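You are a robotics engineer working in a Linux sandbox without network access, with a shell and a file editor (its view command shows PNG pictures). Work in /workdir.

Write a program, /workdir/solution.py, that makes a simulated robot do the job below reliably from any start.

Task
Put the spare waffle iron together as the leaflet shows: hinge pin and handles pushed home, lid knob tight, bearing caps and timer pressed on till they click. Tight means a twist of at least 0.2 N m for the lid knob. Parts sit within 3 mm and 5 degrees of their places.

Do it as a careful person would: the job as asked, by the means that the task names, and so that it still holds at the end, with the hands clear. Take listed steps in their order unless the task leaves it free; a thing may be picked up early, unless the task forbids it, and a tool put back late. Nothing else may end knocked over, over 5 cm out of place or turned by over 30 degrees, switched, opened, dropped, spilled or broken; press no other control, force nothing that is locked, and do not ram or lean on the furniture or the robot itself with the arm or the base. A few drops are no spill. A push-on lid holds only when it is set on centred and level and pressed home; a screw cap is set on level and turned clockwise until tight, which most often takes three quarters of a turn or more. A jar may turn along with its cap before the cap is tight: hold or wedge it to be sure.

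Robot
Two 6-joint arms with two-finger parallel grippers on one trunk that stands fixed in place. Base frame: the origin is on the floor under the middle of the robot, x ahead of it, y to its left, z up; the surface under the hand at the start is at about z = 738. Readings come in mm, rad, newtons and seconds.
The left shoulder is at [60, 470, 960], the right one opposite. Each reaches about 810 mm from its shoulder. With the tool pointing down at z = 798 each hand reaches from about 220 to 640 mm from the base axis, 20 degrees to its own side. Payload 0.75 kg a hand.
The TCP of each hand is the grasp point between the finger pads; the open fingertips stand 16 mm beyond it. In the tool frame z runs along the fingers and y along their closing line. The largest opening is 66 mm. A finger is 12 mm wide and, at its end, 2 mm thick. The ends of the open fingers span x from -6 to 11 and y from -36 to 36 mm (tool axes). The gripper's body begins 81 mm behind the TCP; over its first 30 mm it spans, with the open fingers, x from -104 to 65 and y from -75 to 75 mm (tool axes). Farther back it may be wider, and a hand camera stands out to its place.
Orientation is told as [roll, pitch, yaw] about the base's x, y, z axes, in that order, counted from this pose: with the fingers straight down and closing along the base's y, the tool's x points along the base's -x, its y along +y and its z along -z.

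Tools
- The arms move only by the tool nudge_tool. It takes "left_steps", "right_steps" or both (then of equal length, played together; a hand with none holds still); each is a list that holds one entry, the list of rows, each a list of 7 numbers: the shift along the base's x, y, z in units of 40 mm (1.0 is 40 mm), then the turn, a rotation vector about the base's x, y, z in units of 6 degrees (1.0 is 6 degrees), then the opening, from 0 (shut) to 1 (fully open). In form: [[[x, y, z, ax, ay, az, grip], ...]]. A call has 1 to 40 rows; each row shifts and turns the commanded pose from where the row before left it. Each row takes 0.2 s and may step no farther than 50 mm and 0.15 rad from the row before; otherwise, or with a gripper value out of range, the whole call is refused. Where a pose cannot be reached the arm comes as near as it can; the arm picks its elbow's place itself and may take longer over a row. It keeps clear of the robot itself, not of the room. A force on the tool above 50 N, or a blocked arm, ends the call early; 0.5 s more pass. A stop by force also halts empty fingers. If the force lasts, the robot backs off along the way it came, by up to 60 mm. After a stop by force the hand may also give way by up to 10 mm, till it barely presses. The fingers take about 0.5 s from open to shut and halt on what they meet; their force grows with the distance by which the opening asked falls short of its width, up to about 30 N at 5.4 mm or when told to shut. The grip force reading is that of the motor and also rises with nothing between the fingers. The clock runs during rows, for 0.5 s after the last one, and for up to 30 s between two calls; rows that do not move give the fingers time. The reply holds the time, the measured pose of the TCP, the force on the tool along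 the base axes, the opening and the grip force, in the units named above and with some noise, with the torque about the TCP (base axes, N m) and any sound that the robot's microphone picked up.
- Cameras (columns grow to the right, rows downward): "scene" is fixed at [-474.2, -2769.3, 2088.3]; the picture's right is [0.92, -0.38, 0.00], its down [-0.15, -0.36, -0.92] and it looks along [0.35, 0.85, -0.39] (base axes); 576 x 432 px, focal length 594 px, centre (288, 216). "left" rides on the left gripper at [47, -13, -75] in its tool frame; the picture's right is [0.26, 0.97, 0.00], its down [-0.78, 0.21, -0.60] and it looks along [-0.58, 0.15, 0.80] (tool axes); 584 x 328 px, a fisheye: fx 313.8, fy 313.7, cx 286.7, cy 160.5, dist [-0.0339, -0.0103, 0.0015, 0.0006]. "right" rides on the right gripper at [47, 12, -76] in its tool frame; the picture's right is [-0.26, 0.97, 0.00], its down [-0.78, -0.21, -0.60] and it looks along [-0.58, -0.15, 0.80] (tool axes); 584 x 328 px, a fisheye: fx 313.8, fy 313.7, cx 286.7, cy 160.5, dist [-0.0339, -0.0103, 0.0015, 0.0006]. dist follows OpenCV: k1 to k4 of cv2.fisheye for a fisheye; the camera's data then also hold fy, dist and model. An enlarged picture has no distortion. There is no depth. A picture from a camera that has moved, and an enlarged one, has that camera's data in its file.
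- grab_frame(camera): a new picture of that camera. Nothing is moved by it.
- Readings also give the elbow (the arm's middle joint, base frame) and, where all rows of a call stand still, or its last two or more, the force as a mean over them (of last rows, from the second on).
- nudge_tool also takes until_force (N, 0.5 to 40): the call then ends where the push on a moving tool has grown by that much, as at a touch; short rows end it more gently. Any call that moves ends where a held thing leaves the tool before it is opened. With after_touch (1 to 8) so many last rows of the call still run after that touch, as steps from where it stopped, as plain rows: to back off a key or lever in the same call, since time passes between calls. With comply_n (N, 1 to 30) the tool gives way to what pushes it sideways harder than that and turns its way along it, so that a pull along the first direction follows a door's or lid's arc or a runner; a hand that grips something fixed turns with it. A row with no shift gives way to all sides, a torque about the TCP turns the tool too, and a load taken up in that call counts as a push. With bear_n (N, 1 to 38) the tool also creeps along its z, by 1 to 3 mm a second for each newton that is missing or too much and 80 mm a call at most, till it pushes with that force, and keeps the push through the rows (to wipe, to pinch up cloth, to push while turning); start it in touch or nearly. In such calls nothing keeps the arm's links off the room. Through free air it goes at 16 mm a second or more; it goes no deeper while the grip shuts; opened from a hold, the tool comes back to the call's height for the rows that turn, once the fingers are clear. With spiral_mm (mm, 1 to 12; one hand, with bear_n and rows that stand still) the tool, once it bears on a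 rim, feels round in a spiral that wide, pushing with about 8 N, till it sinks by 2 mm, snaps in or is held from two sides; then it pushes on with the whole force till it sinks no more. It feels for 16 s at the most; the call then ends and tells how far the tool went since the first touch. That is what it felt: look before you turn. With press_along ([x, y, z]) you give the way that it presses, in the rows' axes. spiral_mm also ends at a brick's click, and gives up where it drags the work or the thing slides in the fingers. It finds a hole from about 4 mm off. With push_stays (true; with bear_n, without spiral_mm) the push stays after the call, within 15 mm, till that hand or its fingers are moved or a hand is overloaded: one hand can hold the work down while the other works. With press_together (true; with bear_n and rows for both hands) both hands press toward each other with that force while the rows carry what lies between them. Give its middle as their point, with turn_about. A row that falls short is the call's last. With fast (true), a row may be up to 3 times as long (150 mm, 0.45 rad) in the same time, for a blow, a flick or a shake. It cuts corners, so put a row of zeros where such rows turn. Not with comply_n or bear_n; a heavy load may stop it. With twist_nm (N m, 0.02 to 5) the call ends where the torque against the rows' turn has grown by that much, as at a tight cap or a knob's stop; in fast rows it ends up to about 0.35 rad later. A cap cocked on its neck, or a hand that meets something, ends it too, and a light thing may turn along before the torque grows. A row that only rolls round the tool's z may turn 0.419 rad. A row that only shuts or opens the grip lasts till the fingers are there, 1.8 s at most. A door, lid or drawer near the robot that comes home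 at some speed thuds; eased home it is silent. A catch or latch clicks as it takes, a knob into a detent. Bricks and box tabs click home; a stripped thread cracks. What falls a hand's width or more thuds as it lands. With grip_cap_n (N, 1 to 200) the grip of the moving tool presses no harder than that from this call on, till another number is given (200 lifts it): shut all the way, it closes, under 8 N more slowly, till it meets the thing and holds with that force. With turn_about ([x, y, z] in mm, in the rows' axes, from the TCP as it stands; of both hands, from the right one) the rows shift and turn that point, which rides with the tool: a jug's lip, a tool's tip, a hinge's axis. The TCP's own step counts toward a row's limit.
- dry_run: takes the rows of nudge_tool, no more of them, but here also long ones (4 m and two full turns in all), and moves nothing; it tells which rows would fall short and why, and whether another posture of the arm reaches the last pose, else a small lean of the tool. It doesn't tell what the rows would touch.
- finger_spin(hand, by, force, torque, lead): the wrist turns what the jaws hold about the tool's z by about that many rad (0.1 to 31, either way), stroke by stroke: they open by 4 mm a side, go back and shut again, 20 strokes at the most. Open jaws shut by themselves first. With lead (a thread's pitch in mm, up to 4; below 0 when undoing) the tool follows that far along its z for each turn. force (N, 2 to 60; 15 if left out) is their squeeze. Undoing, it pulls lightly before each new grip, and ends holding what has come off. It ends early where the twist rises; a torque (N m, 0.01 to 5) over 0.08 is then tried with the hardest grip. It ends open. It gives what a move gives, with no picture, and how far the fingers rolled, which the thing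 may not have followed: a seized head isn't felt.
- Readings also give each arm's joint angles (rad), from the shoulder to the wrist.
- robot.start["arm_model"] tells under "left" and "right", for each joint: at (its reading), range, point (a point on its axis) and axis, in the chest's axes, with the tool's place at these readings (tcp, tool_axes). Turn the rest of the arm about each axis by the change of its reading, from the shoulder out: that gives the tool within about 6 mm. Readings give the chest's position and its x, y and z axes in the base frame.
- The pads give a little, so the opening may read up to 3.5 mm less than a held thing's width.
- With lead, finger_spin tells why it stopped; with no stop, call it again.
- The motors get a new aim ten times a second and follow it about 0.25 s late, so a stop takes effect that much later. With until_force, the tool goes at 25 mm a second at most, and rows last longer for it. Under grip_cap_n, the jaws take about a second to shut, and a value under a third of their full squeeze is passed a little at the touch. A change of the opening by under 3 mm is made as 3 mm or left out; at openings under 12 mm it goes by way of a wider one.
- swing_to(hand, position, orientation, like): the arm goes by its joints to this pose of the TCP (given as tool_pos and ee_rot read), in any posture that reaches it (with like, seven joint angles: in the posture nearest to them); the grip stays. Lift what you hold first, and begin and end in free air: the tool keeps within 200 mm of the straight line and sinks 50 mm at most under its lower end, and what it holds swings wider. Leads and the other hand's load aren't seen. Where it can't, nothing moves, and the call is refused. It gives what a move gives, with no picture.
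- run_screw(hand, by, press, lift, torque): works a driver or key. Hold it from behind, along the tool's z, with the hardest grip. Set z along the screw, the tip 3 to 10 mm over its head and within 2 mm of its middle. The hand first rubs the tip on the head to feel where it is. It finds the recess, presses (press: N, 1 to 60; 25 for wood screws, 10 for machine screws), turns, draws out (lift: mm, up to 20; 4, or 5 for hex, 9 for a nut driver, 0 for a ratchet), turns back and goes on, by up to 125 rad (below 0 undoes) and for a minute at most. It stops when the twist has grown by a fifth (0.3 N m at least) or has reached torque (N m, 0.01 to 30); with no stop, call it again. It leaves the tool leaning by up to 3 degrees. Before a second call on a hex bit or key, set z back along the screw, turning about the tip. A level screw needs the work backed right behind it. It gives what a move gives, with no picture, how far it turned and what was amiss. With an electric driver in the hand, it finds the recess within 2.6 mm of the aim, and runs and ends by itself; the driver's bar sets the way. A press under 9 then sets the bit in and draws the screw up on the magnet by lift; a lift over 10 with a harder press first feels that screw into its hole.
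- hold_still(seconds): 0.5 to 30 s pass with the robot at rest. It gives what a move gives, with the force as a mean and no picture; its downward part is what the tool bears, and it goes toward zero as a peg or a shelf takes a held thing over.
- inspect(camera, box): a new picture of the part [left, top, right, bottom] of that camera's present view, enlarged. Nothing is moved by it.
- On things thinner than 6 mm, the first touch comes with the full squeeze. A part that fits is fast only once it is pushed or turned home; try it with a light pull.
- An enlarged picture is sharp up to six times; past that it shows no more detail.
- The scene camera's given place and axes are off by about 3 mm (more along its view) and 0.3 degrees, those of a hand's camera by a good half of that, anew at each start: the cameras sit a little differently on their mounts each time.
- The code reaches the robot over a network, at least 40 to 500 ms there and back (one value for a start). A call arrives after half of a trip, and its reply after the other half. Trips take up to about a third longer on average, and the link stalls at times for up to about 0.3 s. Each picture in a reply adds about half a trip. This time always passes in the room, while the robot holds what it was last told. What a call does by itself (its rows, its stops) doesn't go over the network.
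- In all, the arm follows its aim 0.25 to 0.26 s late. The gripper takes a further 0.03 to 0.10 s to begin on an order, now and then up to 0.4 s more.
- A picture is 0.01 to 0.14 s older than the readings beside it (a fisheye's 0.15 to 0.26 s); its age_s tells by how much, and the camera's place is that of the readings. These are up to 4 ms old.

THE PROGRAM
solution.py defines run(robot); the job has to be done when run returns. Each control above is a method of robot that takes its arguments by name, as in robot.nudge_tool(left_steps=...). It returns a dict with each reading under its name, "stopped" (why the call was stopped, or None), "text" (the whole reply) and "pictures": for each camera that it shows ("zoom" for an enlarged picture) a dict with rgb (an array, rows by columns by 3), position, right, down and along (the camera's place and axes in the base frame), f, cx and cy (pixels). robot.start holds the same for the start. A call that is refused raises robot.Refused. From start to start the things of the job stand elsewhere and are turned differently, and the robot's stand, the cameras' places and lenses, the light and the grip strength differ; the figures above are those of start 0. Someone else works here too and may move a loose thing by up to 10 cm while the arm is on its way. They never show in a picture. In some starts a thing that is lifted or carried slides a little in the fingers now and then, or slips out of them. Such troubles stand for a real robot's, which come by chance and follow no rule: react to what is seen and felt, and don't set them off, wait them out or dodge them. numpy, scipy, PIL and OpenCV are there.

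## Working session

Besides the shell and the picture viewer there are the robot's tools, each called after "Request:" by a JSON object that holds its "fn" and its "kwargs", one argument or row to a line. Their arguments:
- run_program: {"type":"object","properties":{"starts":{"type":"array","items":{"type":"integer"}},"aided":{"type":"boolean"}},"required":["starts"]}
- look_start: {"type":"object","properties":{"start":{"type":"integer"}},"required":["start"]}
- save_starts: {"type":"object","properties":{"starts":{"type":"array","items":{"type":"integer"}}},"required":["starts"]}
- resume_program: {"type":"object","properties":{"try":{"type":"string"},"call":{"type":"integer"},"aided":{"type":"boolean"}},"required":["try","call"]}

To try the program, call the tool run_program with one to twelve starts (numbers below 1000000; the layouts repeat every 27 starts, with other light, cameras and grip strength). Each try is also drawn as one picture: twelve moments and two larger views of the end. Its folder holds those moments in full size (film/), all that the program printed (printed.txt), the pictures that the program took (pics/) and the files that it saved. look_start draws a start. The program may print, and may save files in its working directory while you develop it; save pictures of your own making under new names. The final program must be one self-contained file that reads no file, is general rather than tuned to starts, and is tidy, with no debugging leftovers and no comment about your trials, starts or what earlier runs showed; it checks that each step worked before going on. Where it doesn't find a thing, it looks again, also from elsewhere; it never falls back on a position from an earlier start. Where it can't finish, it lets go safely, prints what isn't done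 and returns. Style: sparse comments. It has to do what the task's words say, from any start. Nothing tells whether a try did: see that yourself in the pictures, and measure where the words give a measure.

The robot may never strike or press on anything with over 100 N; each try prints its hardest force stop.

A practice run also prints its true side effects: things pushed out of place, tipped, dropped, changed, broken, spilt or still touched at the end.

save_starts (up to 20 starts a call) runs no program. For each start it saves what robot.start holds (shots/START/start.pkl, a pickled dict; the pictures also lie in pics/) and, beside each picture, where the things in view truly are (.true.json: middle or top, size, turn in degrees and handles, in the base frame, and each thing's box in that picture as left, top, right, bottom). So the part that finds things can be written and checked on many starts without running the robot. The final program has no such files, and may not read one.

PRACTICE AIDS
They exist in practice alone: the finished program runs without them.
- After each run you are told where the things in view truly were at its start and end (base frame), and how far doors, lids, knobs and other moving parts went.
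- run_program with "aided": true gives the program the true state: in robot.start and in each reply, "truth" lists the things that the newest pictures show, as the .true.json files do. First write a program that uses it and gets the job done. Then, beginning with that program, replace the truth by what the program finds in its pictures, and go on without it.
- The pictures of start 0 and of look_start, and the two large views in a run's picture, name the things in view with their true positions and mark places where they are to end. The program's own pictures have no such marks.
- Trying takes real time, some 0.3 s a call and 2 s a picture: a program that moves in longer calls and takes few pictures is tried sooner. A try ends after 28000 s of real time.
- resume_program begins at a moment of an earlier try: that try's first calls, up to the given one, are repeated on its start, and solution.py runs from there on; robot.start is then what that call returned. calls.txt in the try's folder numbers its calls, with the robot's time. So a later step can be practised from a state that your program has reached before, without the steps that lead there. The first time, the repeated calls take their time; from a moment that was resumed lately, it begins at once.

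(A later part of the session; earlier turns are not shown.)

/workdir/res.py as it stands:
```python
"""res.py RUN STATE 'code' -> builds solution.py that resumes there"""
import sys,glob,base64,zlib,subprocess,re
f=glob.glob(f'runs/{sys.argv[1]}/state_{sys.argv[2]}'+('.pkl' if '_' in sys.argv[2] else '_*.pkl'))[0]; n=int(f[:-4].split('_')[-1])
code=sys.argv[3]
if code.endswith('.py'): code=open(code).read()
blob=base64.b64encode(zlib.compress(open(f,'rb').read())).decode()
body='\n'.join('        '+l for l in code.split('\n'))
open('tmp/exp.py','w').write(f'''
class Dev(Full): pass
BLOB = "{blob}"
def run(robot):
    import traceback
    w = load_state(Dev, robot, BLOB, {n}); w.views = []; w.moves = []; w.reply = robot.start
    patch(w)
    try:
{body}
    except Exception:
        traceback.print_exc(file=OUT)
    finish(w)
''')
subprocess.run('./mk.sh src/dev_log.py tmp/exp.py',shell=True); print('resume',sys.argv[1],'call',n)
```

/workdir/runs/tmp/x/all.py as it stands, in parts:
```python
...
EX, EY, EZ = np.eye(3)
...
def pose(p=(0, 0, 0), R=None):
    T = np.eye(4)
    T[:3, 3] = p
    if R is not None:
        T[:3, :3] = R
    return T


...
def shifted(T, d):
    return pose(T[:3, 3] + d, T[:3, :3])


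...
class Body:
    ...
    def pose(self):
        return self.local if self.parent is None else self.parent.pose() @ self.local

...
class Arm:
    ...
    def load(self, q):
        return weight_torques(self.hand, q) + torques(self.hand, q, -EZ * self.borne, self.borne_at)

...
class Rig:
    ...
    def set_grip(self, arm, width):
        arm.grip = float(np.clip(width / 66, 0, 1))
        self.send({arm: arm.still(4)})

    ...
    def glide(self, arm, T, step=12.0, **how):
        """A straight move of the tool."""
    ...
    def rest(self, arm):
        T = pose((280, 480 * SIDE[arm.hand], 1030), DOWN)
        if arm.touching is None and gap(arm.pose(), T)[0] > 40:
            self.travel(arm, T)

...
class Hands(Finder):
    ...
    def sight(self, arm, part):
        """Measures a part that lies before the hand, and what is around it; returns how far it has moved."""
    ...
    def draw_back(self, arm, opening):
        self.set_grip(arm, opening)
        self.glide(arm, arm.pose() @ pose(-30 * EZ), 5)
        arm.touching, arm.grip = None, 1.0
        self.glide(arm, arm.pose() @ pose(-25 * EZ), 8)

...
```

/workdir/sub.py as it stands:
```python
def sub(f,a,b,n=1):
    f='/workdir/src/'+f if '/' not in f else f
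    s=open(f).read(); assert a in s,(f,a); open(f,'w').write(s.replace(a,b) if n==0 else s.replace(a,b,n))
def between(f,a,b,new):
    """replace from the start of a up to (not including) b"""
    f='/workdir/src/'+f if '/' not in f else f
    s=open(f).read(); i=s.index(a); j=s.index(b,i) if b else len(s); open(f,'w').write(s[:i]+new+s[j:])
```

```bash
cd /workdir && grep -nE "adv|TROUBLE|!!" runs/072_start200/out.txt | head -40; tail -25 runs/072_start200/out.txt | cut -c1-220; cat tmp/r1.py
```

```text
3:      adv c338 r F0.0 left 1.0 off (0.2 1.5 1.0 | 0.0 -0.2 0.3) w50.0 f[-10.  -8.   7.] dq[-0.5  1.6 -0.5  0.3 -0.  -0.5]
4:      adv c339 r F0.0 left -0.0 off (-0.1 1.2 -0.1 | 0.1 -0.2 0.2) w50.0 f[1. 2. 3.] dq[-0.5  0.5  0.2  0.3  0.1 -0.3]
5:      adv c340 r F0.0 left 0.7 off (-0.1 1.1 0.7 | 0.0 -0.2 0.1) w49.8 f[5. 6. 4.] dq[-0.5  1.  -0.1  0.3  0.4 -0.4]
6:      adv c341 r F1.4 left 0.7 off (-0.1 0.9 0.7 | 0.3 -0.3 0.2) w49.6 f[4. 4. 4.] dq[-0.5  1.5 -0.3  0.3  0.8 -0.6]
7:      adv c342 r F3.4 left 0.5 off (-0.5 0.8 0.5 | -0.1 0.2 0.3) w49.4 f[-14. -12.  10.] dq[-0.5  1.8  0.1  0.1 -0.2 -0.3]
8:      adv c343 r F6.0 left 0.7 off (-0.5 0.5 0.7 | -0.1 0.1 0.3) w49.6 f[10. 10.  6.] dq[-0.5  0.8  0.7  0.  -0.3 -0.1]
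9:      adv c344 r F9.5 left 0.8 off (-0.7 0.4 0.8 | 0.0 -0.3 0.4) w49.6 f[12. 12.  6.] dq[-0.6  1.4  0.1  0.3  0.6 -0.3]
10:      adv c345 r F10.0 left 0.7 off (-0.4 0.6 0.7 | -0.0 -0.1 0.4) w49.8 f[-9. -8. 17.] dq[-0.6  3.  -0.1  0.4  0.5 -0.2]
11:      adv c346 r F8.0 left 31.1 off (28.0 -26.8 2.3 | -0.6 -1.8 -1.1) w50.0 f[31.  7.  2.] dq[5.5 1.8 0.8 2.7 1.9 1.1]
18:      adv c366 l F0.0 left 39.6 off (-42.2 -19.1 10.8 | -0.7 0.7 -2.3) w45.8 f[  4. -15.  -7.] dq[-2.5 -0.7 -0.  -0.7  0.6 -0.3]
19:      adv c367 l F1.1 left 40.6 off (-39.8 -3.7 13.6 | -0.6 0.6 -0.8) w45.8 f[  4. -11.  -7.] dq[-1.5 -1.1  0.2 -0.4  0.4 -0.7]
20:      adv c368 l F2.6 left 33.1 off (-27.6 13.1 16.1 | 0.2 0.3 0.6) w45.8 f[  9. -11.  -8.] dq[-0.1 -1.   0.1  0.   0.4 -0.3]
21:      adv c369 l F0.2 left 29.5 off (-25.2 0.7 15.5 | -0.3 0.1 0.2) w45.8 f[-8. 13.  4.] dq[ 0.   0.9 -0.3 -0.1  0.1 -0.3]
22:      adv c370 l F0.2 left 25.4 off (-20.7 1.9 14.8 | -0.2 0.0 -0.1) w45.8 f[-5.  5.  4.] dq[-0.   1.  -0.2 -0.4  0.1  0.1]
23:      adv c371 l F0.2 left 21.6 off (-18.7 3.5 10.4 | -0.2 -0.0 0.1) w45.8 f[-10.  10.   5.] dq[-0.   1.1 -0.8  0.3  0.3 -0.7]
24:      adv c372 l F0.2 left 18.7 off (-16.1 1.8 9.3 | -0.1 0.1 -0.1) w45.8 f[-11.  11.   5.] dq[-0.1  1.2 -0.9  0.3  0.4 -0.4]
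25:      adv c373 l F0.2 left 15.7 off (-13.3 2.4 8.1 | 0.1 0.0 0.1) w45.8 f[-10.  11.   5.] dq[-0.1  1.2 -0.8  0.2  0.1 -0.2]
26:      adv c374 l F0.2 left 12.5 off (-10.5 1.3 6.7 | -0.1 0.1 0.1) w45.8 f[-11.  12.   5.] dq[-0.1  1.2 -0.6  0.  -0.1 -0.1]
27:      adv c375 l F0.2 left 9.2 off (-7.8 1.0 4.7 | -0.0 0.0 0.1) w45.8 f[-11.  12.   6.] dq[-0.1  1.1 -0.5  0.1 -0.2 -0.1]
28:      adv c376 l F0.2 left 5.7 off (-4.5 -0.1 3.6 | 0.0 0.0 0.0) w45.8 f[-10.   9.   5.] dq[-0.1  1.  -0.2 -0.2 -0.2  0.3]
29:      adv c377 l F0.2 left 2.5 off (-1.7 0.3 2.1 | -0.1 -0.1 0.1) w45.8 f[-11.  12.   6.] dq[-0.1  1.1 -0.5  0.1 -0.2 -0.2]
30:      adv c378 l F0.2 left -0.5 off (-0.0 0.9 -1.3 | 0.0 0.1 0.2) w45.8 f[-12.  11.   6.] dq[-0.1  0.9 -0.4  0.1 -0.2 -0.1]
32:      adv c384 r F0.0 left 1.6 off (-0.3 0.1 1.6 | 0.2 -0.1 0.3) w65.7 f[-3. -2.  3.] dq[-0.2  1.8 -0.8 -0.5  0.  -0.2]
33:      adv c385 r F0.0 left 0.6 off (-0.4 -0.1 0.6 | 0.1 0.1 0.5) w65.7 f[-13.  -6.   2.] dq[-0.1  1.6 -1.  -0.5 -0.1  0.2]
34:   !! call 392 nudge_tool {'left hand out of reach, approached as far as the arm can': "row 5 (row 5: the arm would meet the robot's body; short by 5.0 mm and 0.0 rad)"}
35:   !! call 394 nudge_tool {'left hand out of reach, approached as far as the arm can': "row 1 (row 1: the arm would meet the robot's body; short by 8.0 mm and 0.0 rad)"}
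41:      adv c405 r F0.0 left 0.4 off (0.1 -0.5 0.4 | -0.1 0.1 -0.1) w65.9 f[0. 0. 3.] dq[ 0.2  0.6  0.4 -0.5 -0.1  0.4]
42:      adv c407 r F8.0 left 14.1 off (-4.3 16.2 0.1 | 1.1 -0.6 -1.3) w55.9 f[ 13.  24. -14.] dq[-2.9 -0.8  1.2 -1.3  1.3 -3. ]
44:      adv c409 r F8.0 left 6.7 off (-1.7 7.5 0.3 | 0.7 -0.4 -1.0) w56.1 f[ 11.  23. -15.] dq[-2.8 -0.7  1.1 -1.4  1.4 -3.1]
46:      adv c411 r F8.0 left 1.9 off (-1.1 2.3 0.4 | -0.1 0.0 -0.6) w56.1 f[  8.  20. -15.] dq[-2.7 -0.7  1.1 -1.1  1.2 -3.4]
      adv c376 l F0.2 left 5.7 off (-4.5 -0.1 3.6 | 0.0 0.0 0.0) w45.8 f[-10.   9.   5.] dq[-0.1  1.  -0.2 -0.2 -0.2  0.3]
      adv c377 l F0.2 left 2.5 off (-1.7 0.3 2.1 | -0.1 -0.1 0.1) w45.8 f[-11.  12.   6.] dq[-0.1  1.1 -0.5  0.1 -0.2 -0.2]
      adv c378 l F0.2 left -0.5 off (-0.0 0.9 -1.3 | 0.0 0.1 0.2) w45.8 f[-12.  11.   6.] dq[-0.1  0.9 -0.4  0.1 -0.2 -0.1]
    v380 r frame         ok  m0.78 n240 s 1.1 d(-2.8 0.6 -0.0 | -0.0 -0.0 -0.3) err [ 5.84 -1.09  0.05] -0.4
      adv c384 r F0.0 left 1.6 off (-0.3 0.1 1.6 | 0.2 -0.1 0.3) w65.7 f[-3. -2.  3.] dq[-0.2  1.8 -0.8 -0.5  0.  -0.2]
      adv c385 r F0.0 left 0.6 off (-0.4 -0.1 0.6 | 0.1 0.1 0.5) w65.7 f[-13.  -6.   2.] dq[-0.1  1.6 -1.  -0.5 -0.1  0.2]
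   !! call 392 nudge_tool {'left hand out of reach, approached as far as the arm can': "row 5 (row 5: the arm would meet the robot's body; short by 5.0 mm and 0.0 rad)"}
   !! call 394 nudge_tool {'left hand out of reach, approached as far as the arm can': "row 1 (row 1: the arm would meet the robot's body; short by 8.0 mm and 0.0 rad)"}
    v399 r frame         ok  m0.79 n241 s 2.3 d(0.4 9.0 -0.4 | -0.1 -0.0 -1.6) err [ 4.2  -1.02 -0.02] 0.1
    v399 r handle        ok  m0.77 n 97 s 1.0 d(-0.2 0.6 -0.2 | 0.0 0.0 0.1) err [ 5.86 -1.35 -0.23] 0.3
    v401 r frame         ok  m0.77 n238 s 0.3 d(-0.3 0.2 0.0 | -0.1 0.0 -0.0) err [ 4.66 -1.02  0.01] 0.1
    v401 r hinge pin     ok  m0.75 n 17 s 0.7 d(0.2 0.0 0.2 | 0.0 -0.0 -0.0) err [ 8.31 -1.88 -0.31] 0.3
    v401 r handle        ok  m0.80 n 94 s 0.5 d(0.1 0.1 0.1 | -0.0 -0.0 0.1) err [ 5.85 -1.29 -0.24] 0.3
      adv c405 r F0.0 left 0.4 off (0.1 -0.5 0.4 | -0.1 0.1 -0.1) w65.9 f[0. 0. 3.] dq[ 0.2  0.6  0.4 -0.5 -0.1  0.4]
      adv c407 r F8.0 left 14.1 off (-4.3 16.2 0.1 | 1.1 -0.6 -1.3) w55.9 f[ 13.  24. -14.] dq[-2.9 -0.8  1.2 -1.3  1.3 -3. ]
    v408 r frame         ok  m0.75 n264 s 1.9 d(-1.4 5.2 -0.1 | -0.0 0.0 -2.0) err [ 4.03 -1.69 -0.04] 0.1
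      adv c409 r F8.0 left 6.7 off (-1.7 7.5 0.3 | 0.7 -0.4 -1.0) w56.1 f[ 11.  23. -15.] dq[-2.8 -0.7  1.1 -1.4  1.4 -3.1]
    v410 r frame         ok  m0.75 n264 s 0.3 d(-1.1 0.3 -0.1 | 0.0 0.1 -0.1) err [ 4.81 -0.57 -0.08] 0.0
      adv c411 r F8.0 left 1.9 off (-1.1 2.3 0.4 | -0.1 0.0 -0.6) w56.1 f[  8.  20. -15.] dq[-2.7 -0.7  1.1 -1.1  1.2 -3.4]
    v412 r frame         ok  m0.75 n265 s 0.3 d(0.0 -1.2 -0.2 | 0.0 -0.0 0.4) err [ 4.75 -1.58 -0.14] 0.4
    v417 r frame         ok  m0.75 n238 s 0.3 d(-0.0 0.6 -0.3 | 0.0 -0.0 -0.1) err [ 5.28 -1.78 -0.2 ] 0.3
    v417 r hinge pin     ok  m0.69 n 51 s 4.5 d(0.6 -0.2 0.0 | 0.0 -0.0 -0.2) err [ 8.3  -1.93 -0.36] 0.2
    v417 r handle        ok  m0.78 n 87 s 0.8 d(-0.0 0.4 0.0 | 0.0 -0.0 0.1) err [ 5.84 -1.21 -0.29] 0.4
    v417 r handle        ok  m0.89 n 16 s 0.1 d(-0.0 -0.0 -0.0 | -0.0 -0.0 -0.0) err [ 7.19 -1.67 -0.26] 0.2
    v417 r bearing cap   ok  m0.74 n112 s 0.8 d(-0.1 -0.1 0.1 | 0.0 0.0 -0.0) err [ 6.62 -1.54 -0.33] 0.1
Job.attempt(w, w.prepare, 3)
```

```bash
cd /workdir && grep -n "^def \|^class \|    def " src/k_table.py && wc -l src/*.py
```

```text
9:def drawing_grips(kind):
21:def post_grips(arm):
26:class Workplace(Hands):
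29:    def plan_table(self):
43:    def lay_lanes(self, x0, y0, x, y):
48:    def footprint(self, kind, local):
51:    def from_lanes(self, P):
55:    def covers(self, part, points, within=20):
59:    def lying_over(self, part):
65:    def in_lane(self, part):
69:    def way_in(self, part):
76:    def spots(self, part, rests, apart, ignore=(), also=(), from_edge=12):
103:    def free_run(self, arm, part, grip):
117:    def draw_nearer(self, part):
137:    def shift_to(self, part, arms, places):
156:    def parking_places(self, part, also):
173:    def as_if(self, part, local, plan):
181:    def roomy_places(self, part, rests, count):
187:    def quarter_turn(self, part, rests):
204:    def stand_up(self, part):
218:    def uncover(self, part):
222:    def park(self, part, also=()):
227:    def put_back(self, arm):
244:    def loose_small(self):
247:    def clear_spot(self, wanted):
252:    def housing_places(self):
260:    def move_large(self, part, arm, places):
267:    def places_near(self, part, ignore=()):
272:    def prepare(self):
287:    def frame_offset(self, stop):
290:    def frame_askew(self):
293:    def drag_frame(self, arm, stop, press):
322:    def pull_frame(self):
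336:    def slide_frame(self, stop):
350:    def plan_haul(self, stop):
360:    def haul_frame(self, goal, holds):
382:    def bring_frame(self):
   229 src/a_core.py
   186 src/b_shape.py
   119 src/c_edge.py
   173 src/d_parts.py
    62 src/dev_kin.py
   179 src/dev_log.py
    82 src/dev_min.py
   171 src/e_belief.py
   230 src/f_arm.py
   153 src/g_find.py
   377 src/h_world.py
   391 src/i_survey.py
   368 src/j_hands.py
   393 src/k_table.py
   281 src/l_fit.py
   270 src/l_pair.py
   430 src/m_job.py
  4094 total
```

```bash
cd /workdir && sed -n 1,30p src/k_table.py && sed -n 268,393p src/k_table.py; sed -n 1,18p runs/072_start200/out.txt | cut -c1-200 | grep -v " adv "; ls runs/072_start200; tail -12 runs/072_start200/calls.txt | cut -c1-200
```

```text
# ---------------------------------------------------------------- making room, and drawing the frame within reach

WORK_X, WORK_Y = 372, -130
CELL = 5.0


def drawing_grips(kind):
    """The fingertips stand on a part's back to drag it; the pan they pinch beside a corner."""
    if kind is PAN:
        walls = [((k * 99, j * 76, 13), EX) for k in BOTH for j in BOTH] + [
            ((k * 86, j * 89, 13), EY) for k in BOTH for j in BOTH]
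        return [g for point, closing in walls for lean in (40, 45) for g in grips_at(point, closing, 2, lean=lean)]
    if kind in (HANDLE, PIN):
        return presses_on((0, 0, 23), EX, 34, 50) if kind is HANDLE else presses_on((0, -28, 23), EY, 16, 50)
    radius, top = {HOUSING: (50, 7), EARED: (50, 19), BOSSED: (72, 18), LID: (68, 38)}.get(kind, (0, 0))
    return [g for u in around(20) if radius for g in presses_on(radius * u + top * EZ, np.cross(u, EZ), 30, 45)]


def post_grips(arm):
    x = -150 * SIDE[arm.hand]
    return grips_at((x, 0, 72), EY, 56, lean=70, play=5) + grips_at((x, 0, 80), EX, 30, 0.3, 70)


class Workplace(Hands):
    hooked = False

    def plan_table(self):
        """The table reaches at least as far as the parts on it; the frame is to come to its near edge."""
        yaw = yaw_of(inv(self.axes) @ part.local)
        rests = [flat(0, 0, 0, yaw + a * DEG) for a in (0, -15, 15, -30, 30)]
        return [(np.dot(gap(T, part.local), (0.01, 2)), T) for _, T in self.spots(part, rests, 14 - self.tries, ignore)]

    def prepare(self):
        """Clears a lane, and brings the frame through it to where both hands reach all of it."""
        x, y = apply(inv(self.axes), self.frame.local[:3, 3])[:2]
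        self.lay_lanes(x, y, *self.stops[1])
        if self.in_lane(self.lid):
            self.move_large(self.lid, self.right, self.places_near(self.lid, self.loose_small()))
        if gap(self.housing.local, self.staged)[0] > 20:
            self.move_large(self.housing, self.left, self.housing_places())
            self.staged = self.housing.local
        while waiting := [p for p in self.loose_small() if self.in_lane(p)]:
            self.park(min(waiting, key=lambda p: p.local[1, 3]))
        if self.lost:
            raise Trouble(f"the {self.lost[0].kind.name} has been moved")
        self.bring_frame()

    def frame_offset(self, stop):
        return apply(self.axes, (*stop, 0)) - self.frame.local[:3, 3]

    def frame_askew(self):
        return abs(yaw_of(inv(self.axes) @ self.frame.local)) > 5 * DEG

    def drag_frame(self, arm, stop, press):
        frame, kept, start = self.frame, arm.bias.copy(), arm.pose()
        way = unit(self.frame_offset(stop))
        for _ in range(12):
            left = self.frame_offset(stop)
            if left @ way < 6:
                break
            was = arm.pose()[:3, 3]
            goal = pose((*(was + unit(left) * min(35, np.linalg.norm(left)))[:2], start[2, 3]), start[:3, :3])
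            path = self.line(arm, arm.pose(), goal, 4.0)
            if path is None:
                break
            push = (3 + 0.25 * press) * way - press * EZ
            free = self.send({arm: arm.rows(path, np.linspace(arm.pushing, push, len(path))) + arm.still(2)})
            arm.pushing = push
            self.advanced(arm, lambda: goal, way, 8)
            if free:
                arm.bias += 0.5 * (arm.q - path[-1])
            frame.local = shifted(frame.local, (arm.pose()[:3, 3] - was) * (1, 1, 0))
            frame.loosen(lying(frame.local, 5, 2.5))
            if not free or not self.measure(self.picture(arm), frame):
                frame.loosen(lying(frame.local, 12, 4))
                break
            sticks = (left - self.frame_offset(stop)) @ way < 6
            if press and (sticks or self.frame_askew()) and self.plan_haul(stop):
                break
        arm.bias = kept
        self.relax(arm)

    def pull_frame(self):
        """Hooks the fingertips behind the fence, and draws the frame to the table's near edge."""
        arm, frame, stop = self.right, self.frame, self.stops[0]
        grips = [Grip(vec(0, -84 - 7 * np.sin(a), 18 + 7 * np.cos(a) + 5.5 * np.sin(a)), k * EX, rx(a) @ -EZ, 34, 0)
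                 for a in np.arange(0, 41, 5) * DEG for k in BOTH]
        grips = [g for g in grips if g.T[1, 0] < 0]
        _, grip = self.handiest([arm], frame, grips, [shifted(frame.pose(), self.frame_offset(stop))])
        self.reach_for(arm, frame, grip)
        self.advance(arm, lambda: frame.pose() @ grip.T, -EZ, 10.0, 6.0)
        self.drag_frame(arm, stop, 12)
        self.glide(arm, shifted(arm.pose(), 15 * EZ), 5)
        self.draw_back(arm, grip.opening)
        self.sight(arm, frame)

    def slide_frame(self, stop):
        """Moves the frame sideways by one of its posts."""
        for _ in range(3):
            offset = self.frame_offset(stop)
            if abs(offset @ self.axes[:3, 0]) < 15:
                return
            hand = self.left if offset[1] > 0 else self.right
            _, grip = self.handiest([hand], self.frame, post_grips(hand), [shifted(self.frame.pose(), offset)])
            self.reach_for(hand, self.frame, grip)
            self.set_grip(hand, 0)
            self.drag_frame(hand, stop, 0)
            self.draw_back(hand, grip.opening)
            self.sight(hand, self.frame)

    def plan_haul(self, stop):
        """The farthest pose towards stop that both hands bring the frame to by its posts, with their grips."""
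        for share in (1.0, 0.6, 0.3):
            goal = blend(self.frame.pose(), self.table.pose() @ self.axes @ flat(*stop, 0), share)
            try:
                return goal, [self.handiest([arm], self.frame, post_grips(arm), [goal]) for arm in self.arms]
            except Trouble:
                pass
        return None

    def haul_frame(self, goal, holds):
        frame = self.frame
        for arm, grip in holds:
            self.reach_for(arm, frame, grip)
        for arm in self.arms:
            self.set_grip(arm, 0)
        pull, was, plans = 6 * unit((goal - frame.pose())[:3, 3]) + 2 * EZ, frame.pose(), {}
        aims = {arm: goal @ inv(was) @ arm.pose() for arm in self.arms}
        for arm in self.arms:
            path = self.line(arm, arm.pose(), aims[arm], 4.0)
            if path is None:
                raise Trouble(f"the {arm.hand} hand does not reach")
            plans[arm] = arm.rows(path, np.outer(np.minimum(np.arange(len(path)) / 4, 1), pull)) + arm.still(2)
        self.send(plans)
        short = np.mean([(arm.pose() - aims[arm])[:3, 3] for arm in self.arms], axis=0)
        frame.local = inv(self.table.pose()) @ level_with(shifted(goal, short), was)
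        frame.loosen(lying(frame.local, 8, 3))
        self.relax(*self.arms)
        for arm, grip in holds:
            self.draw_back(arm, grip.opening)
        self.sight(self.right, frame)

    def bring_frame(self):
        """One hand draws the frame; if it sticks or turns, both take it by its posts as soon as they reach them."""
        stop = self.stops[0]
        for _ in range(5):
            far = self.frame_offset(stop) @ self.axes[:3, 1] < -15
            if self.hooked and (far or self.frame_askew()) and (plan := self.plan_haul(stop)):
                self.haul_frame(*plan)
            elif far:
                self.hooked = True
                self.pull_frame()
        self.slide_frame(self.stops[1])
        self.lanes = []
    v332 r frame         ok  m0.70 n312 s 0.5 d(-0.4 0.2 0.4 | 0.0 0.0 0.5) err [ 7.   -0.48  0.13] 0.2
    v332 r handle        ok  m0.89 n 21 s 0.3 d(-0.3 -0.1 0.2 | -0.0 0.0 -0.0) err [ 5.9  -1.48  0.01] 0.3
    v347 r frame         ok  m0.56 n336 s12.9 d(-5.6 -0.1 1.7 | 0.3 0.0 0.5) err [  3.23 -17.68   0.29] 0.7
    v353 r frame         ok  m0.53 n304 s 3.5 d(-1.1 2.6 -0.5 | -0.0 0.1 0.1) err [  5.7  -16.9    0.22] 0.8
    v353 r handle        ok  m0.86 n 32 s 0.4 d(-0.0 -0.1 0.1 | -0.0 0.0 0.0) err [ 5.91 -1.48  0.04] 0.3
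    v353 r bearing cap   ok  m0.65 n 66 s 0.5 d(-0.0 -0.2 0.1 | -0.0 0.0 -0.1) err [ 6.66 -1.52 -0.04] 0.1
    v356 l frame         ok  m0.82 n291 s34.2 d(-16.1 -2.0 1.6 | 0.2 -0.4 -0.7) err [ 4.92 -4.93  0.03] -0.1
    v356 l eared grid    ok  m0.83 n266 s 5.4 d(-2.6 1.1 0.3 | -0.1 -0.0 -0.0) err [ 4.92  0.25 -0.25] 0.4
calls.txt
film
film.png
moves.pkl
out.txt
pics
printed.txt
solution.py
v0332.jpg
v0347.jpg
v0353.jpg
v0356.jpg
v0380.jpg
v0399.jpg
v0401.jpg
v0408.jpg
v0410.jpg
v0412.jpg
v0417.jpg
views.pkl
406 939.8 s nudge_tool
407 943.1 s nudge_tool
408 943.7 s grab_frame
409 947.0 s nudge_tool
410 947.5 s grab_frame
411 949.9 s nudge_tool
412 950.5 s grab_frame
413 952.3 s nudge_tool
414 954.9 s nudge_tool
415 957.5 s nudge_tool
416 959.9 s nudge_tool
417 960.4 s grab_frame
```

```bash
cd /workdir && rm -f tmp/a.png && cp runs/072_start200/film.png tmp/a.png; cat runs/072_start200/printed.txt | tail -5 | cut -c1-300; grep -n "def draw_back" -A22 src/j_hands.py; grep -n "def stand_back" -A14 src/*.py
```

```text
328:    def draw_back(self, arm, opening):
329-        self.set_grip(arm, opening)
330-        self.glide(arm, arm.pose() @ pose(-30 * EZ), 5)
331-        arm.touching, arm.grip = None, 1.0
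332-        self.glide(arm, arm.pose() @ pose(-25 * EZ), 8)
333-
334-    def set_down(self, arm, local):
335-        """Puts the held part on the table and measures where it lies."""
336-        part = arm.held
337-        at = lambda up: shifted(self.table.pose() @ local, up * EZ) @ inv(part.local)
338-        self.make_way(arm, at(30))
339-        self.doubt_hold(arm, 1.5)
340-        self.measure_held(self.picture(arm), arm)
341-        self.glide(arm, at(8), 6)
342-        arm.touching = self.table
343-        above = self.advance(arm, lambda: at(0), -EZ, 6.0, 2.0)
344-        if above > 14 + 2 * self.tries:
345-            raise Trouble(f"something is in the way of the {part.kind.name}")
346-        if above < -4 and self.advance(arm, lambda: at(-16), -EZ, 2.0) < 1:
347-            self.low, self.high = self.low + 25, self.high - 25
348-            raise Trouble(f"there is no table under the {part.kind.name}")
349-        local, held = self.laid_like(part, local), part.local
350-        self.let_go(arm, self.table, local, lying(local, 2.0, 2.0))
src/m_job.py:414:    def stand_back(self):
src/m_job.py-415-        for action in (self.free_hands, self.free_hands, lambda: self.rest(self.left), lambda: self.rest(self.right)):
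src/m_job.py-416-            try:
src/m_job.py-417-                action()
src/m_job.py-418-            except Exception as trouble:
src/m_job.py-419-                print(f"While clearing the hands: {trouble}.")
src/m_job.py-420-
src/m_job.py-421-
src/m_job.py-422-def run(robot):
src/m_job.py-423-    job = Job(robot)
src/m_job.py-424-    try:
src/m_job.py-425-        job.work()
src/m_job.py-426-        print("The waffle iron is assembled.")
src/m_job.py-427-    except Exception as trouble:
src/m_job.py-428-        print(f"Stopped: {trouble}. Not done: {', '.join(k.name for k in ORDER[job.done:]) or 'the last check'}.")
```

View /workdir/tmp/a.png

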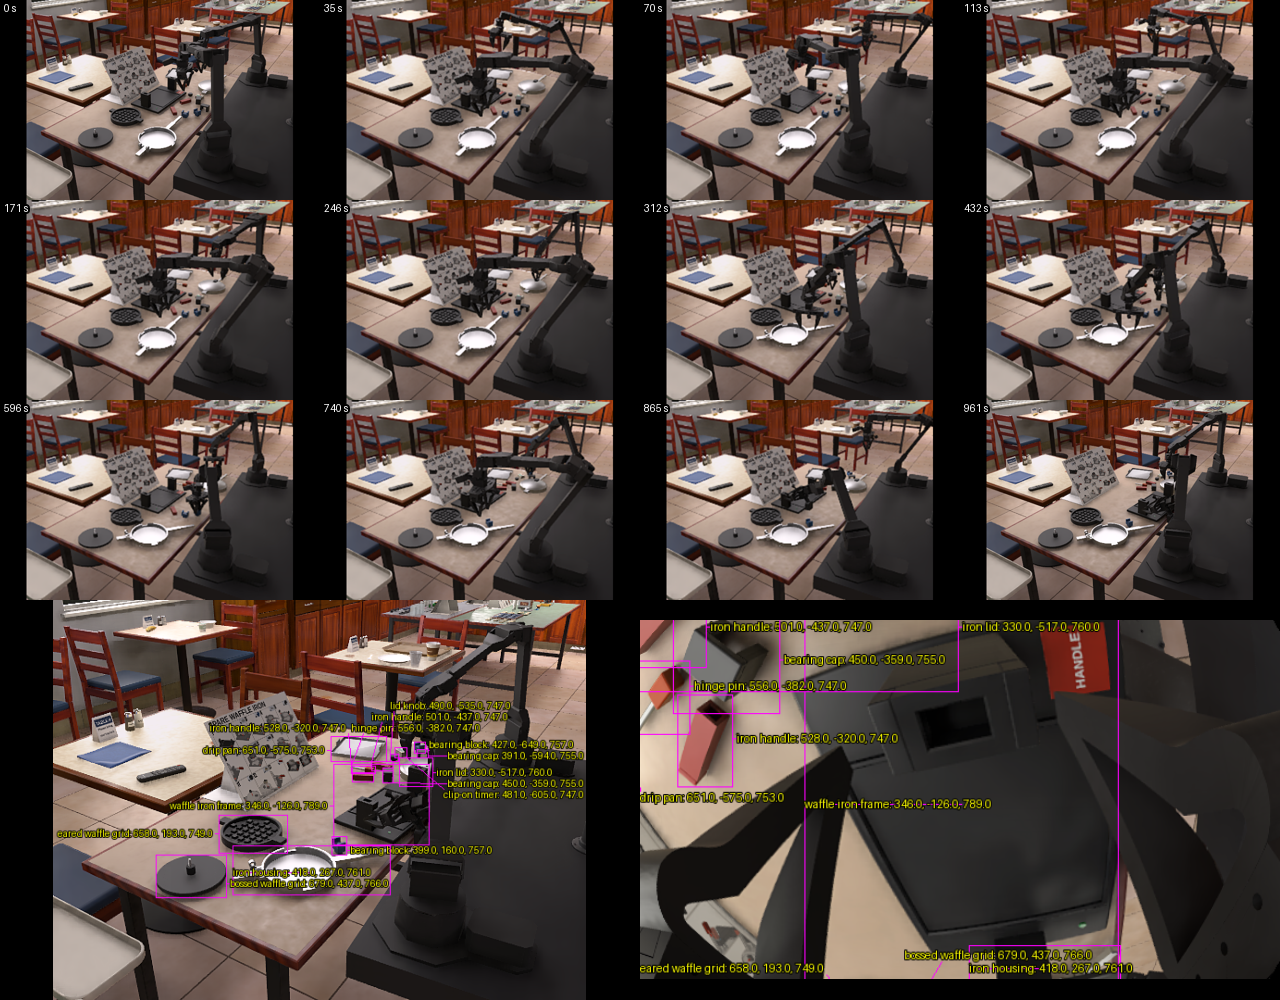

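```bash
cd /workdir && grep -n "def rest" -A16 src/*.py | cut -c1-170; grep -n "def make_way" -A16 src/*.py | cut -c1-170; grep -n "def travel" -A45 src/h_world.py | cut -c1-170; grep -n "def glide" -A16 src/*.py | cut -c1-170; grep -n "def handiest" -A40 src/*.py | cut -c1-170; python - <<'E'
import pickle
m=pickle.load(open('runs/072_start200/moves.pkl','rb'))
print(type(m),len(m)); print(m[0] if not isinstance(m,dict) else list(m.items())[0])
E
```

```text
src/e_belief.py:28:    def restore(self, snapshot):
src/e_belief.py-29-        self.P, self.nodes = snapshot[0].copy(), list(snapshot[1])
src/e_belief.py-30-        for node in self.nodes:
src/e_belief.py-31-            vars(node).update(snapshot[1][node])
src/e_belief.py-32-
src/e_belief.py-33-    def relative(self, eye, body):
src/e_belief.py-34-        """The body's pose in the camera, its slopes against the state, and its covariance."""
src/e_belief.py-35-        C = inv(eye.pose()) @ body.pose()
src/e_belief.py-36-        G = body.slopes() - adjoint(inv(C)) @ eye.slopes()
src/e_belief.py-37-        return C, G, G @ self.P @ G.T + spread(0.1, 0.1, 0.1, 0.05, 0.05, 0.05)
src/e_belief.py-38-
src/e_belief.py-39-    def take(self, eye, body, fit):
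src/e_belief.py-40-        C, G, S = self.relative(eye, body)
src/e_belief.py-41-        PG = self.P @ G.T
src/e_belief.py-42-        gain = PG @ np.linalg.inv(S)
src/e_belief.py-43-        dx = gain @ unscrew(inv(C) @ fit.taken)
src/e_belief.py-44-        goal = C @ screw(G @ dx)
--
src/g_find.py:9:def resting(kind, R):
src/g_find.py-10-    """The pose of a part that lies on the table, turned by R."""
src/g_find.py-11-    P = kind.skin @ R.T
src/g_find.py-12-    return pose((*-P[:, :2].mean(0), -P[:, 2].min()), R)
src/g_find.py-13-
src/g_find.py-14-
src/g_find.py-15-def toppled(kind):
src/g_find.py-16-    """The ways in which a small part can lie other than upright, so far as they look different."""
src/g_find.py-17-    ways = {BLOCK: (ry, rx), CAP: (ry, rx), HANDLE: (rx,), PIN: (rx,), KNOB: (rx,), TIMER: (rx, ry)}.get(kind, ())
src/g_find.py-18-    turns = [about(k * np.pi / 2) for about in ways for k in (BOTH if kind is TIMER else (1,))]
src/g_find.py-19-    return [resting(kind, R) for R in turns + [rx(np.pi)] * (kind in (BLOCK, CAP, KNOB, TIMER))]
src/g_find.py-20-
src/g_find.py-21-
src/g_find.py-22-def colours(view):
src/g_find.py-23-    """How much each pixel is red, blue, dark, green, or none of these."""
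src/g_find.py-24-    if not hasattr(view, "colours"):
src/g_find.py-25-        rgb = cv2.GaussianBlur(view.rgb.astype(np.float32), (0, 0), 1.0)
--
src/h_world.py:249:    def rest(self, arm):
src/h_world.py-250-        T = pose((280, 480 * SIDE[arm.hand], 1030), DOWN)
src/h_world.py-251-        if arm.touching is None and gap(arm.pose(), T)[0] > 40:
src/h_world.py-252-            self.travel(arm, T)
src/h_world.py-253-
src/h_world.py-254-    def viewpoints(self, arm, target, distance, steepness, pixel=(290, 115)):
src/h_world.py-255-        """Reachable tool poses that show the target from the given steepness, the handiest first."""
src/h_world.py-256-        ray = arm.eye.local[:3, :3] @ arm.lens.T[:3, :3].T @ arm.lens.rays(pixel)
src/h_world.py-257-        side = unit(np.cross(ray, EX))
src/h_world.py-258-        M = np.array([ray, side, np.cross(ray, side)])
src/h_world.py-259-        outward, found = np.arctan2(*(target - shoulder(arm.hand))[1::-1]), []
src/h_world.py-260-        for elevation in steepness:
src/h_world.py-261-            for bearing in outward + np.arange(-90, 91, 15) * DEG:
src/h_world.py-262-                for roll in (0, -0.5, 0.5):
src/h_world.py-263-                    R = rz(bearing) @ ry(elevation * DEG) @ rx(roll) @ M
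src/h_world.py-264-                    T = pose(target - R @ (ray * distance + arm.eye.local[:3, 3]), R)
src/h_world.py-265-                    q = arm.joints(T, 0.12)
src/j_hands.py:152:    def make_way(self, arm, T):
src/j_hands.py-153-        """Brings the tool to T, with the other arm out of the way if need be."""
src/j_hands.py-154-        try:
src/j_hands.py-155-            if Room(self, arm).from_partner(arm.joints(T)) < 18:
src/j_hands.py-156-                raise Trouble("the other hand is there")
src/j_hands.py-157-            self.travel(arm, T)
src/j_hands.py-158-        except Trouble:
src/j_hands.py-159-            if arm.held and not arm.has_hold():
src/j_hands.py-160-                raise
src/j_hands.py-161-            self.rest(self.other(arm))
src/j_hands.py-162-            self.travel(arm, T)
src/j_hands.py-163-
src/j_hands.py-164-    def sight(self, arm, part):
src/j_hands.py-165-        """Measures a part that lies before the hand, and what is around it; returns how far it has moved."""
src/j_hands.py-166-        view, was = self.picture(arm), part.pose()
src/j_hands.py-167-        if part.fitted:
src/j_hands.py-168-            self.unsettle()
236:    def travel(self, arm, T):
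237-        q = arm.joints(T)
238-        legs = None if q is None else self.route(arm, q, Room(self, arm))
239-        if legs is None:
240-            raise Trouble(f"no free way for the {arm.hand} hand")
241-        arm.watched = None
242-        rows = sum((arm.rows(leg) + arm.still(2) for leg in legs if leg), [])
243-        if not self.send({arm: rows}) or arm.force[2] > 18 or gap(arm.pose(), T)[0] > 50:
244-            arm.lose_track()
245-            self.get_in_step(arm)
246-            raise Trouble(f"the {arm.hand} hand was stopped on its way")
247-        arm.learn()
248-
249-    def rest(self, arm):
250-        T = pose((280, 480 * SIDE[arm.hand], 1030), DOWN)
251-        if arm.touching is None and gap(arm.pose(), T)[0] > 40:
252-            self.travel(arm, T)
253-
254-    def viewpoints(self, arm, target, distance, steepness, pixel=(290, 115)):
255-        """Reachable tool poses that show the target from the given steepness, the handiest first."""
256-        ray = arm.eye.local[:3, :3] @ arm.lens.T[:3, :3].T @ arm.lens.rays(pixel)
257-        side = unit(np.cross(ray, EX))
258-        M = np.array([ray, side, np.cross(ray, side)])
259-        outward, found = np.arctan2(*(target - shoulder(arm.hand))[1::-1]), []
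260-        for elevation in steepness:
261-            for bearing in outward + np.arange(-90, 91, 15) * DEG:
262-                for roll in (0, -0.5, 0.5):
263-                    R = rz(bearing) @ ry(elevation * DEG) @ rx(roll) @ M
264-                    T = pose(target - R @ (ray * distance + arm.eye.local[:3, 3]), R)
265-                    q = arm.joints(T, 0.12)
266-                    if q is not None and from_platform(np.linspace(target, target - R @ ray * distance, 20)).min() > 30:
267-                        found.append((abs(q[3]) + 0.5 * abs(q[5]) + 0.015 * abs(elevation - steepness[0]), T))
268-        return [T for _, T in sorted(found, key=lambda f: f[0])]
269-
270-    def go_to_any(self, arm, poses):
271-        room = Room(self, arm)
272-        for T in poses:
273-            if room.clearance(arm.joints(T), 66, self.load_of(arm)) > 25:
274-                try:
275-                    self.travel(arm, T)
276-                    return True
277-                except Trouble:
278-                    pass
279-        return False
280-
281-    def picture(self, arm, at=None, size=None):
src/h_world.py:134:    def glide(self, arm, T, step=12.0, **how):
src/h_world.py-135-        """A straight move of the tool."""
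src/h_world.py-136-        path = None if T is None else self.line(arm, arm.pose(), T, step)
src/h_world.py-137-        if path is None:
src/h_world.py-138-            raise Trouble(f"the {arm.hand} hand does not reach")
src/h_world.py-139-        free = self.send({arm: arm.rows(path) + arm.still(2)}, **how)
src/h_world.py-140-        if free and arm.touching is None:
src/h_world.py-141-            arm.learn()
src/h_world.py-142-        return free
src/h_world.py-143-
src/h_world.py-144-    def play(self, arm, poses, push=(0, 0, 0)):
src/h_world.py-145-        """Goes through some poses, a row for each, with a steady push."""
src/h_world.py-146-        path = [arm.joints(T, 0.0) for T in poses]
src/h_world.py-147-        if any(q is None for q in path):
src/h_world.py-148-            raise Trouble(f"the {arm.hand} hand does not reach")
src/h_world.py-149-        arm.pushing = vec(*push)
src/h_world.py-150-        self.send({arm: arm.rows(path, [arm.pushing] * len(path)) + arm.still(1)})
src/j_hands.py:140:    def handiest(self, arms, part, grips, poses=()):
src/j_hands.py-141-        """The best (arm, grip) for a part that is to pass through the given poses."""
src/j_hands.py-142-        rooms = {arm: Room(self, arm, partner=False) for arm in arms}
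src/j_hands.py-143-        rated = [(g.cost + self.worst_stance(arm, [T @ g.T for T in (part.pose(), *poses)]), arm, g)
src/j_hands.py-144-                 for arm in arms for g in grips]
src/j_hands.py-145-        for cost, arm, grip in sorted(rated, key=lambda r: r[0]):
src/j_hands.py-146-            T = part.pose() @ grip.T
src/j_hands.py-147-            if cost < np.inf and arm.joints(T @ pose(-55 * EZ)) is not None:
src/j_hands.py-148-                if rooms[arm].clearance(arm.joints(T @ pose(-grip.gap * EZ)), grip.opening) > 0.5:
src/j_hands.py-149-                    return arm, grip
src/j_hands.py-150-        raise Trouble(f"no hand gets at the {part.kind.name}")
src/j_hands.py-151-
src/j_hands.py-152-    def make_way(self, arm, T):
src/j_hands.py-153-        """Brings the tool to T, with the other arm out of the way if need be."""
src/j_hands.py-154-        try:
src/j_hands.py-155-            if Room(self, arm).from_partner(arm.joints(T)) < 18:
src/j_hands.py-156-                raise Trouble("the other hand is there")
src/j_hands.py-157-            self.travel(arm, T)
src/j_hands.py-158-        except Trouble:
src/j_hands.py-159-            if arm.held and not arm.has_hold():
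src/j_hands.py-160-                raise
src/j_hands.py-161-            self.rest(self.other(arm))
src/j_hands.py-162-            self.travel(arm, T)
src/j_hands.py-163-
src/j_hands.py-164-    def sight(self, arm, part):
src/j_hands.py-165-        """Measures a part that lies before the hand, and what is around it; returns how far it has moved."""
src/j_hands.py-166-        view, was = self.picture(arm), part.pose()
src/j_hands.py-167-        if part.fitted:
src/j_hands.py-168-            self.unsettle()
src/j_hands.py-169-            self.measure_work(view)
src/j_hands.py-170-        else:
src/j_hands.py-171-            loosen = lambda much: part.loosen(lying(part.local, 2.5 * much, 2.5 * much))
src/j_hands.py-172-            loosen(1)
src/j_hands.py-173-            if not self.search(view, [part], loosen):
src/j_hands.py-174-                raise self.lose(part)
src/j_hands.py-175-            self.check_ears(view, part)
src/j_hands.py-176-            self.measure_all(view, part)
src/j_hands.py-177-        far, turned = gap(was, part.pose())
src/j_hands.py-178-        return far + 90 * turned * (part.kind is EARED)
src/j_hands.py-179-
src/j_hands.py-180-    def reach_for(self, arm, part, grip):
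<class 'list'> 71
{'n': 331, 'hand': 'right', 'q': array([ 0.75350515,  0.85707441,  1.00397078, -0.13886252,  1.17465491,
        0.9616908 ]), 'aim': array([ 0.74807506,  0.86797475,  0.97636265, -0.14238392,  1.18218557,
        0.95198206]), 'side': array([ 1.,  1.,  1., -1., -1.,  1.]), 'load': array([ 0.00000000e+00,  9.40182526e+00,  3.81460876e+00,  8.78760821e-02,
        7.33539726e-02, -1.19904087e-17]), 'free': True, 'bias': array([ 0.00069023, -0.01183227,  0.01502612, -0.0001493 , -0.01104674,
        0.00195364]), 'force': array([0.83, 0.25, 3.55]), 'moment': array([-0.13,  0.25, -0.04]), 'sag': array([0.        , 0.02453187, 0.00918769, 0.        , 0.        ,
       0.        ]), 'pushing': array([0., 0., 0.])}
```

```bash
cd /workdir && cat > tmp/p.py <<'E'
from sub import *
sub('k_table.py','''        for arm, grip in holds:
            self.draw_back(arm, grip.opening)
        self.sight(self.right, frame)
''','''        for arm, grip in holds:
            self.set_grip(arm, grip.opening)
            self.glide(arm, shifted(arm.pose(), 65 * EZ), 6)
            arm.touching, arm.grip = None, 1.0
        self.rest(self.left)
        self.sight(self.right, frame)
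''')
E
PYTHONPATH=. python tmp/p.py && echo 'Job.attempt(w, w.prepare, 3)
Job.stand_back(w)' > tmp/r1.py && python res.py 071_start200 drag tmp/r1.py
```

```text
3967 solution.py
resume 071_start200 call 330
```

Request:
{"fn": "resume_program", "kwargs": {
  "try": "071_start200",
  "call": 330,
  "aided": true
}}

```text
start 200: the program ran to its end; ended at 922 s after 64 calls; force stops 0; side effects: none; picture: runs/073_start200/film.png
truly, at the start (base frame, mm): waffle iron frame middle [592.0, -108.0, 789.0], turned -97.0 degrees; drip pan middle [651.0, -575.0, 753.0], turned -82.0 degrees; bearing block middle [302.0, -20.0, 757.0], turned 62.0 degrees; bearing block middle [358.0, 30.0, 757.0], turned -86.0 degrees; iron housing middle [389.0, 272.0, 761.0], turned -95.0 degrees; eared waffle grid middle [658.0, 193.0, 749.0], turned -97.0 degrees; bossed waffle grid middle [679.0, 437.0, 766.0], turned 131.0 degrees; iron lid middle [333.0, -493.0, 760.0], turned -99.0 degrees; hinge pin middle [556.0, -382.0, 747.0], turned -90.0 degrees; iron handle middle [425.0, -146.0, 747.0], turned -123.0 degrees; iron handle middle [441.0, 6.0, 747.0], turned 128.0 degrees; bearing cap middle [352.0, -181.0, 755.0], turned -166.0 degrees; bearing cap middle [284.0, -104.0, 755.0], turned 87.0 degrees; lid knob middle [434.0, -250.0, 747.0], turned -80.0 degrees; clip-on timer middle [367.0, -246.0, 747.0], turned -11.0 degrees
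truly, at the end (base frame, mm): waffle iron frame middle [346.0, -125.0, 789.0], turned -101.0 degrees; drip pan middle [651.0, -575.0, 753.0], turned -82.0 degrees; bearing block middle [399.0, 160.0, 757.0], turned 52.0 degrees; bearing block middle [427.0, -649.0, 757.0], turned -127.0 degrees; iron housing middle [418.0, 267.0, 761.0], turned -136.0 degrees; eared waffle grid middle [658.0, 193.0, 749.0], turned -97.0 degrees; bossed waffle grid middle [679.0, 437.0, 766.0], turned 131.0 degrees; iron lid middle [330.0, -517.0, 760.0], turned -98.0 degrees; hinge pin middle [556.0, -382.0, 747.0], turned -90.0 degrees; iron handle middle [501.0, -437.0, 747.0], turned 173.0 degrees; iron handle middle [528.0, -320.0, 747.0], turned 21.0 degrees; bearing cap middle [450.0, -359.0, 755.0], turned -157.0 degrees; bearing cap middle [391.0, -594.0, 755.0], turned -67.0 degrees; lid knob middle [490.0, -535.0, 747.0], turned -128.0 degrees; clip-on timer middle [481.0, -605.0, 747.0], turned -37.0 degrees
```

```bash
cd /workdir && grep -nE "TROUBLE|!!" runs/073_start200/out.txt | cut -c1-200; python res.py 071_start1006 drag tmp/r1.py
```

```text
3967 solution.py
resume 071_start1006 call 372
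```

Request:
{"fn": "resume_program", "kwargs": {
  "try": "071_start1006",
  "call": 372,
  "aided": true
}}

```text
start 1006: the program ran to its end; ended at 899 s after 67 calls; force stops 0; side effects: none; picture: runs/074_start1006/film.png
truly, at the start (base frame, mm): waffle iron frame middle [626.0, -63.0, 789.0], turned -88.0 degrees; drip pan middle [749.0, -523.0, 753.0], turned 115.0 degrees; bearing block middle [473.0, 48.0, 757.0], turned 44.0 degrees; bearing block middle [476.0, -40.0, 757.0], turned -113.0 degrees; iron housing middle [381.0, 319.0, 761.0], turned -92.0 degrees; eared waffle grid middle [633.0, 212.0, 749.0], turned -89.0 degrees; bossed waffle grid middle [725.0, 408.0, 766.0], turned 0.0 degrees; iron lid middle [420.0, -496.0, 760.0], turned -90.0 degrees; hinge pin middle [323.0, -167.0, 747.0], turned -9.0 degrees; iron handle middle [411.0, -219.0, 747.0], turned 132.0 degrees; iron handle middle [581.0, -342.0, 747.0], turned -41.0 degrees; bearing cap middle [345.0, 5.0, 755.0], turned -80.0 degrees; bearing cap middle [374.0, -58.0, 755.0], turned 144.0 degrees; lid knob middle [281.0, 52.0, 747.0], turned -7.0 degrees; clip-on timer middle [434.0, -140.0, 747.0], turned -72.0 degrees
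truly, at the end (base frame, mm): waffle iron frame middle [376.0, -139.0, 789.0], turned -86.0 degrees; drip pan middle [749.0, -523.0, 753.0], turned 115.0 degrees; bearing block middle [446.0, 140.0, 749.0], turned -10.0 degrees; bearing block middle [536.0, -275.0, 757.0], turned 92.0 degrees; iron housing middle [396.0, 276.0, 761.0], turned -127.0 degrees; eared waffle grid middle [633.0, 212.0, 749.0], turned -89.0 degrees; bossed waffle grid middle [725.0, 408.0, 766.0], turned 0.0 degrees; iron lid middle [425.0, -521.0, 760.0], turned -90.0 degrees; hinge pin middle [526.0, -366.0, 747.0], turned 33.0 degrees; iron handle middle [509.0, -585.0, 747.0], turned 3.0 degrees; iron handle middle [581.0, -342.0, 747.0], turned -41.0 degrees; bearing cap middle [490.0, -646.0, 755.0], turned 92.0 degrees; bearing cap middle [385.0, 157.0, 755.0], turned 151.0 degrees; lid knob middle [596.0, -284.0, 747.0], turned -65.0 degrees; clip-on timer middle [359.0, -601.0, 747.0], turned -178.0 degrees
```

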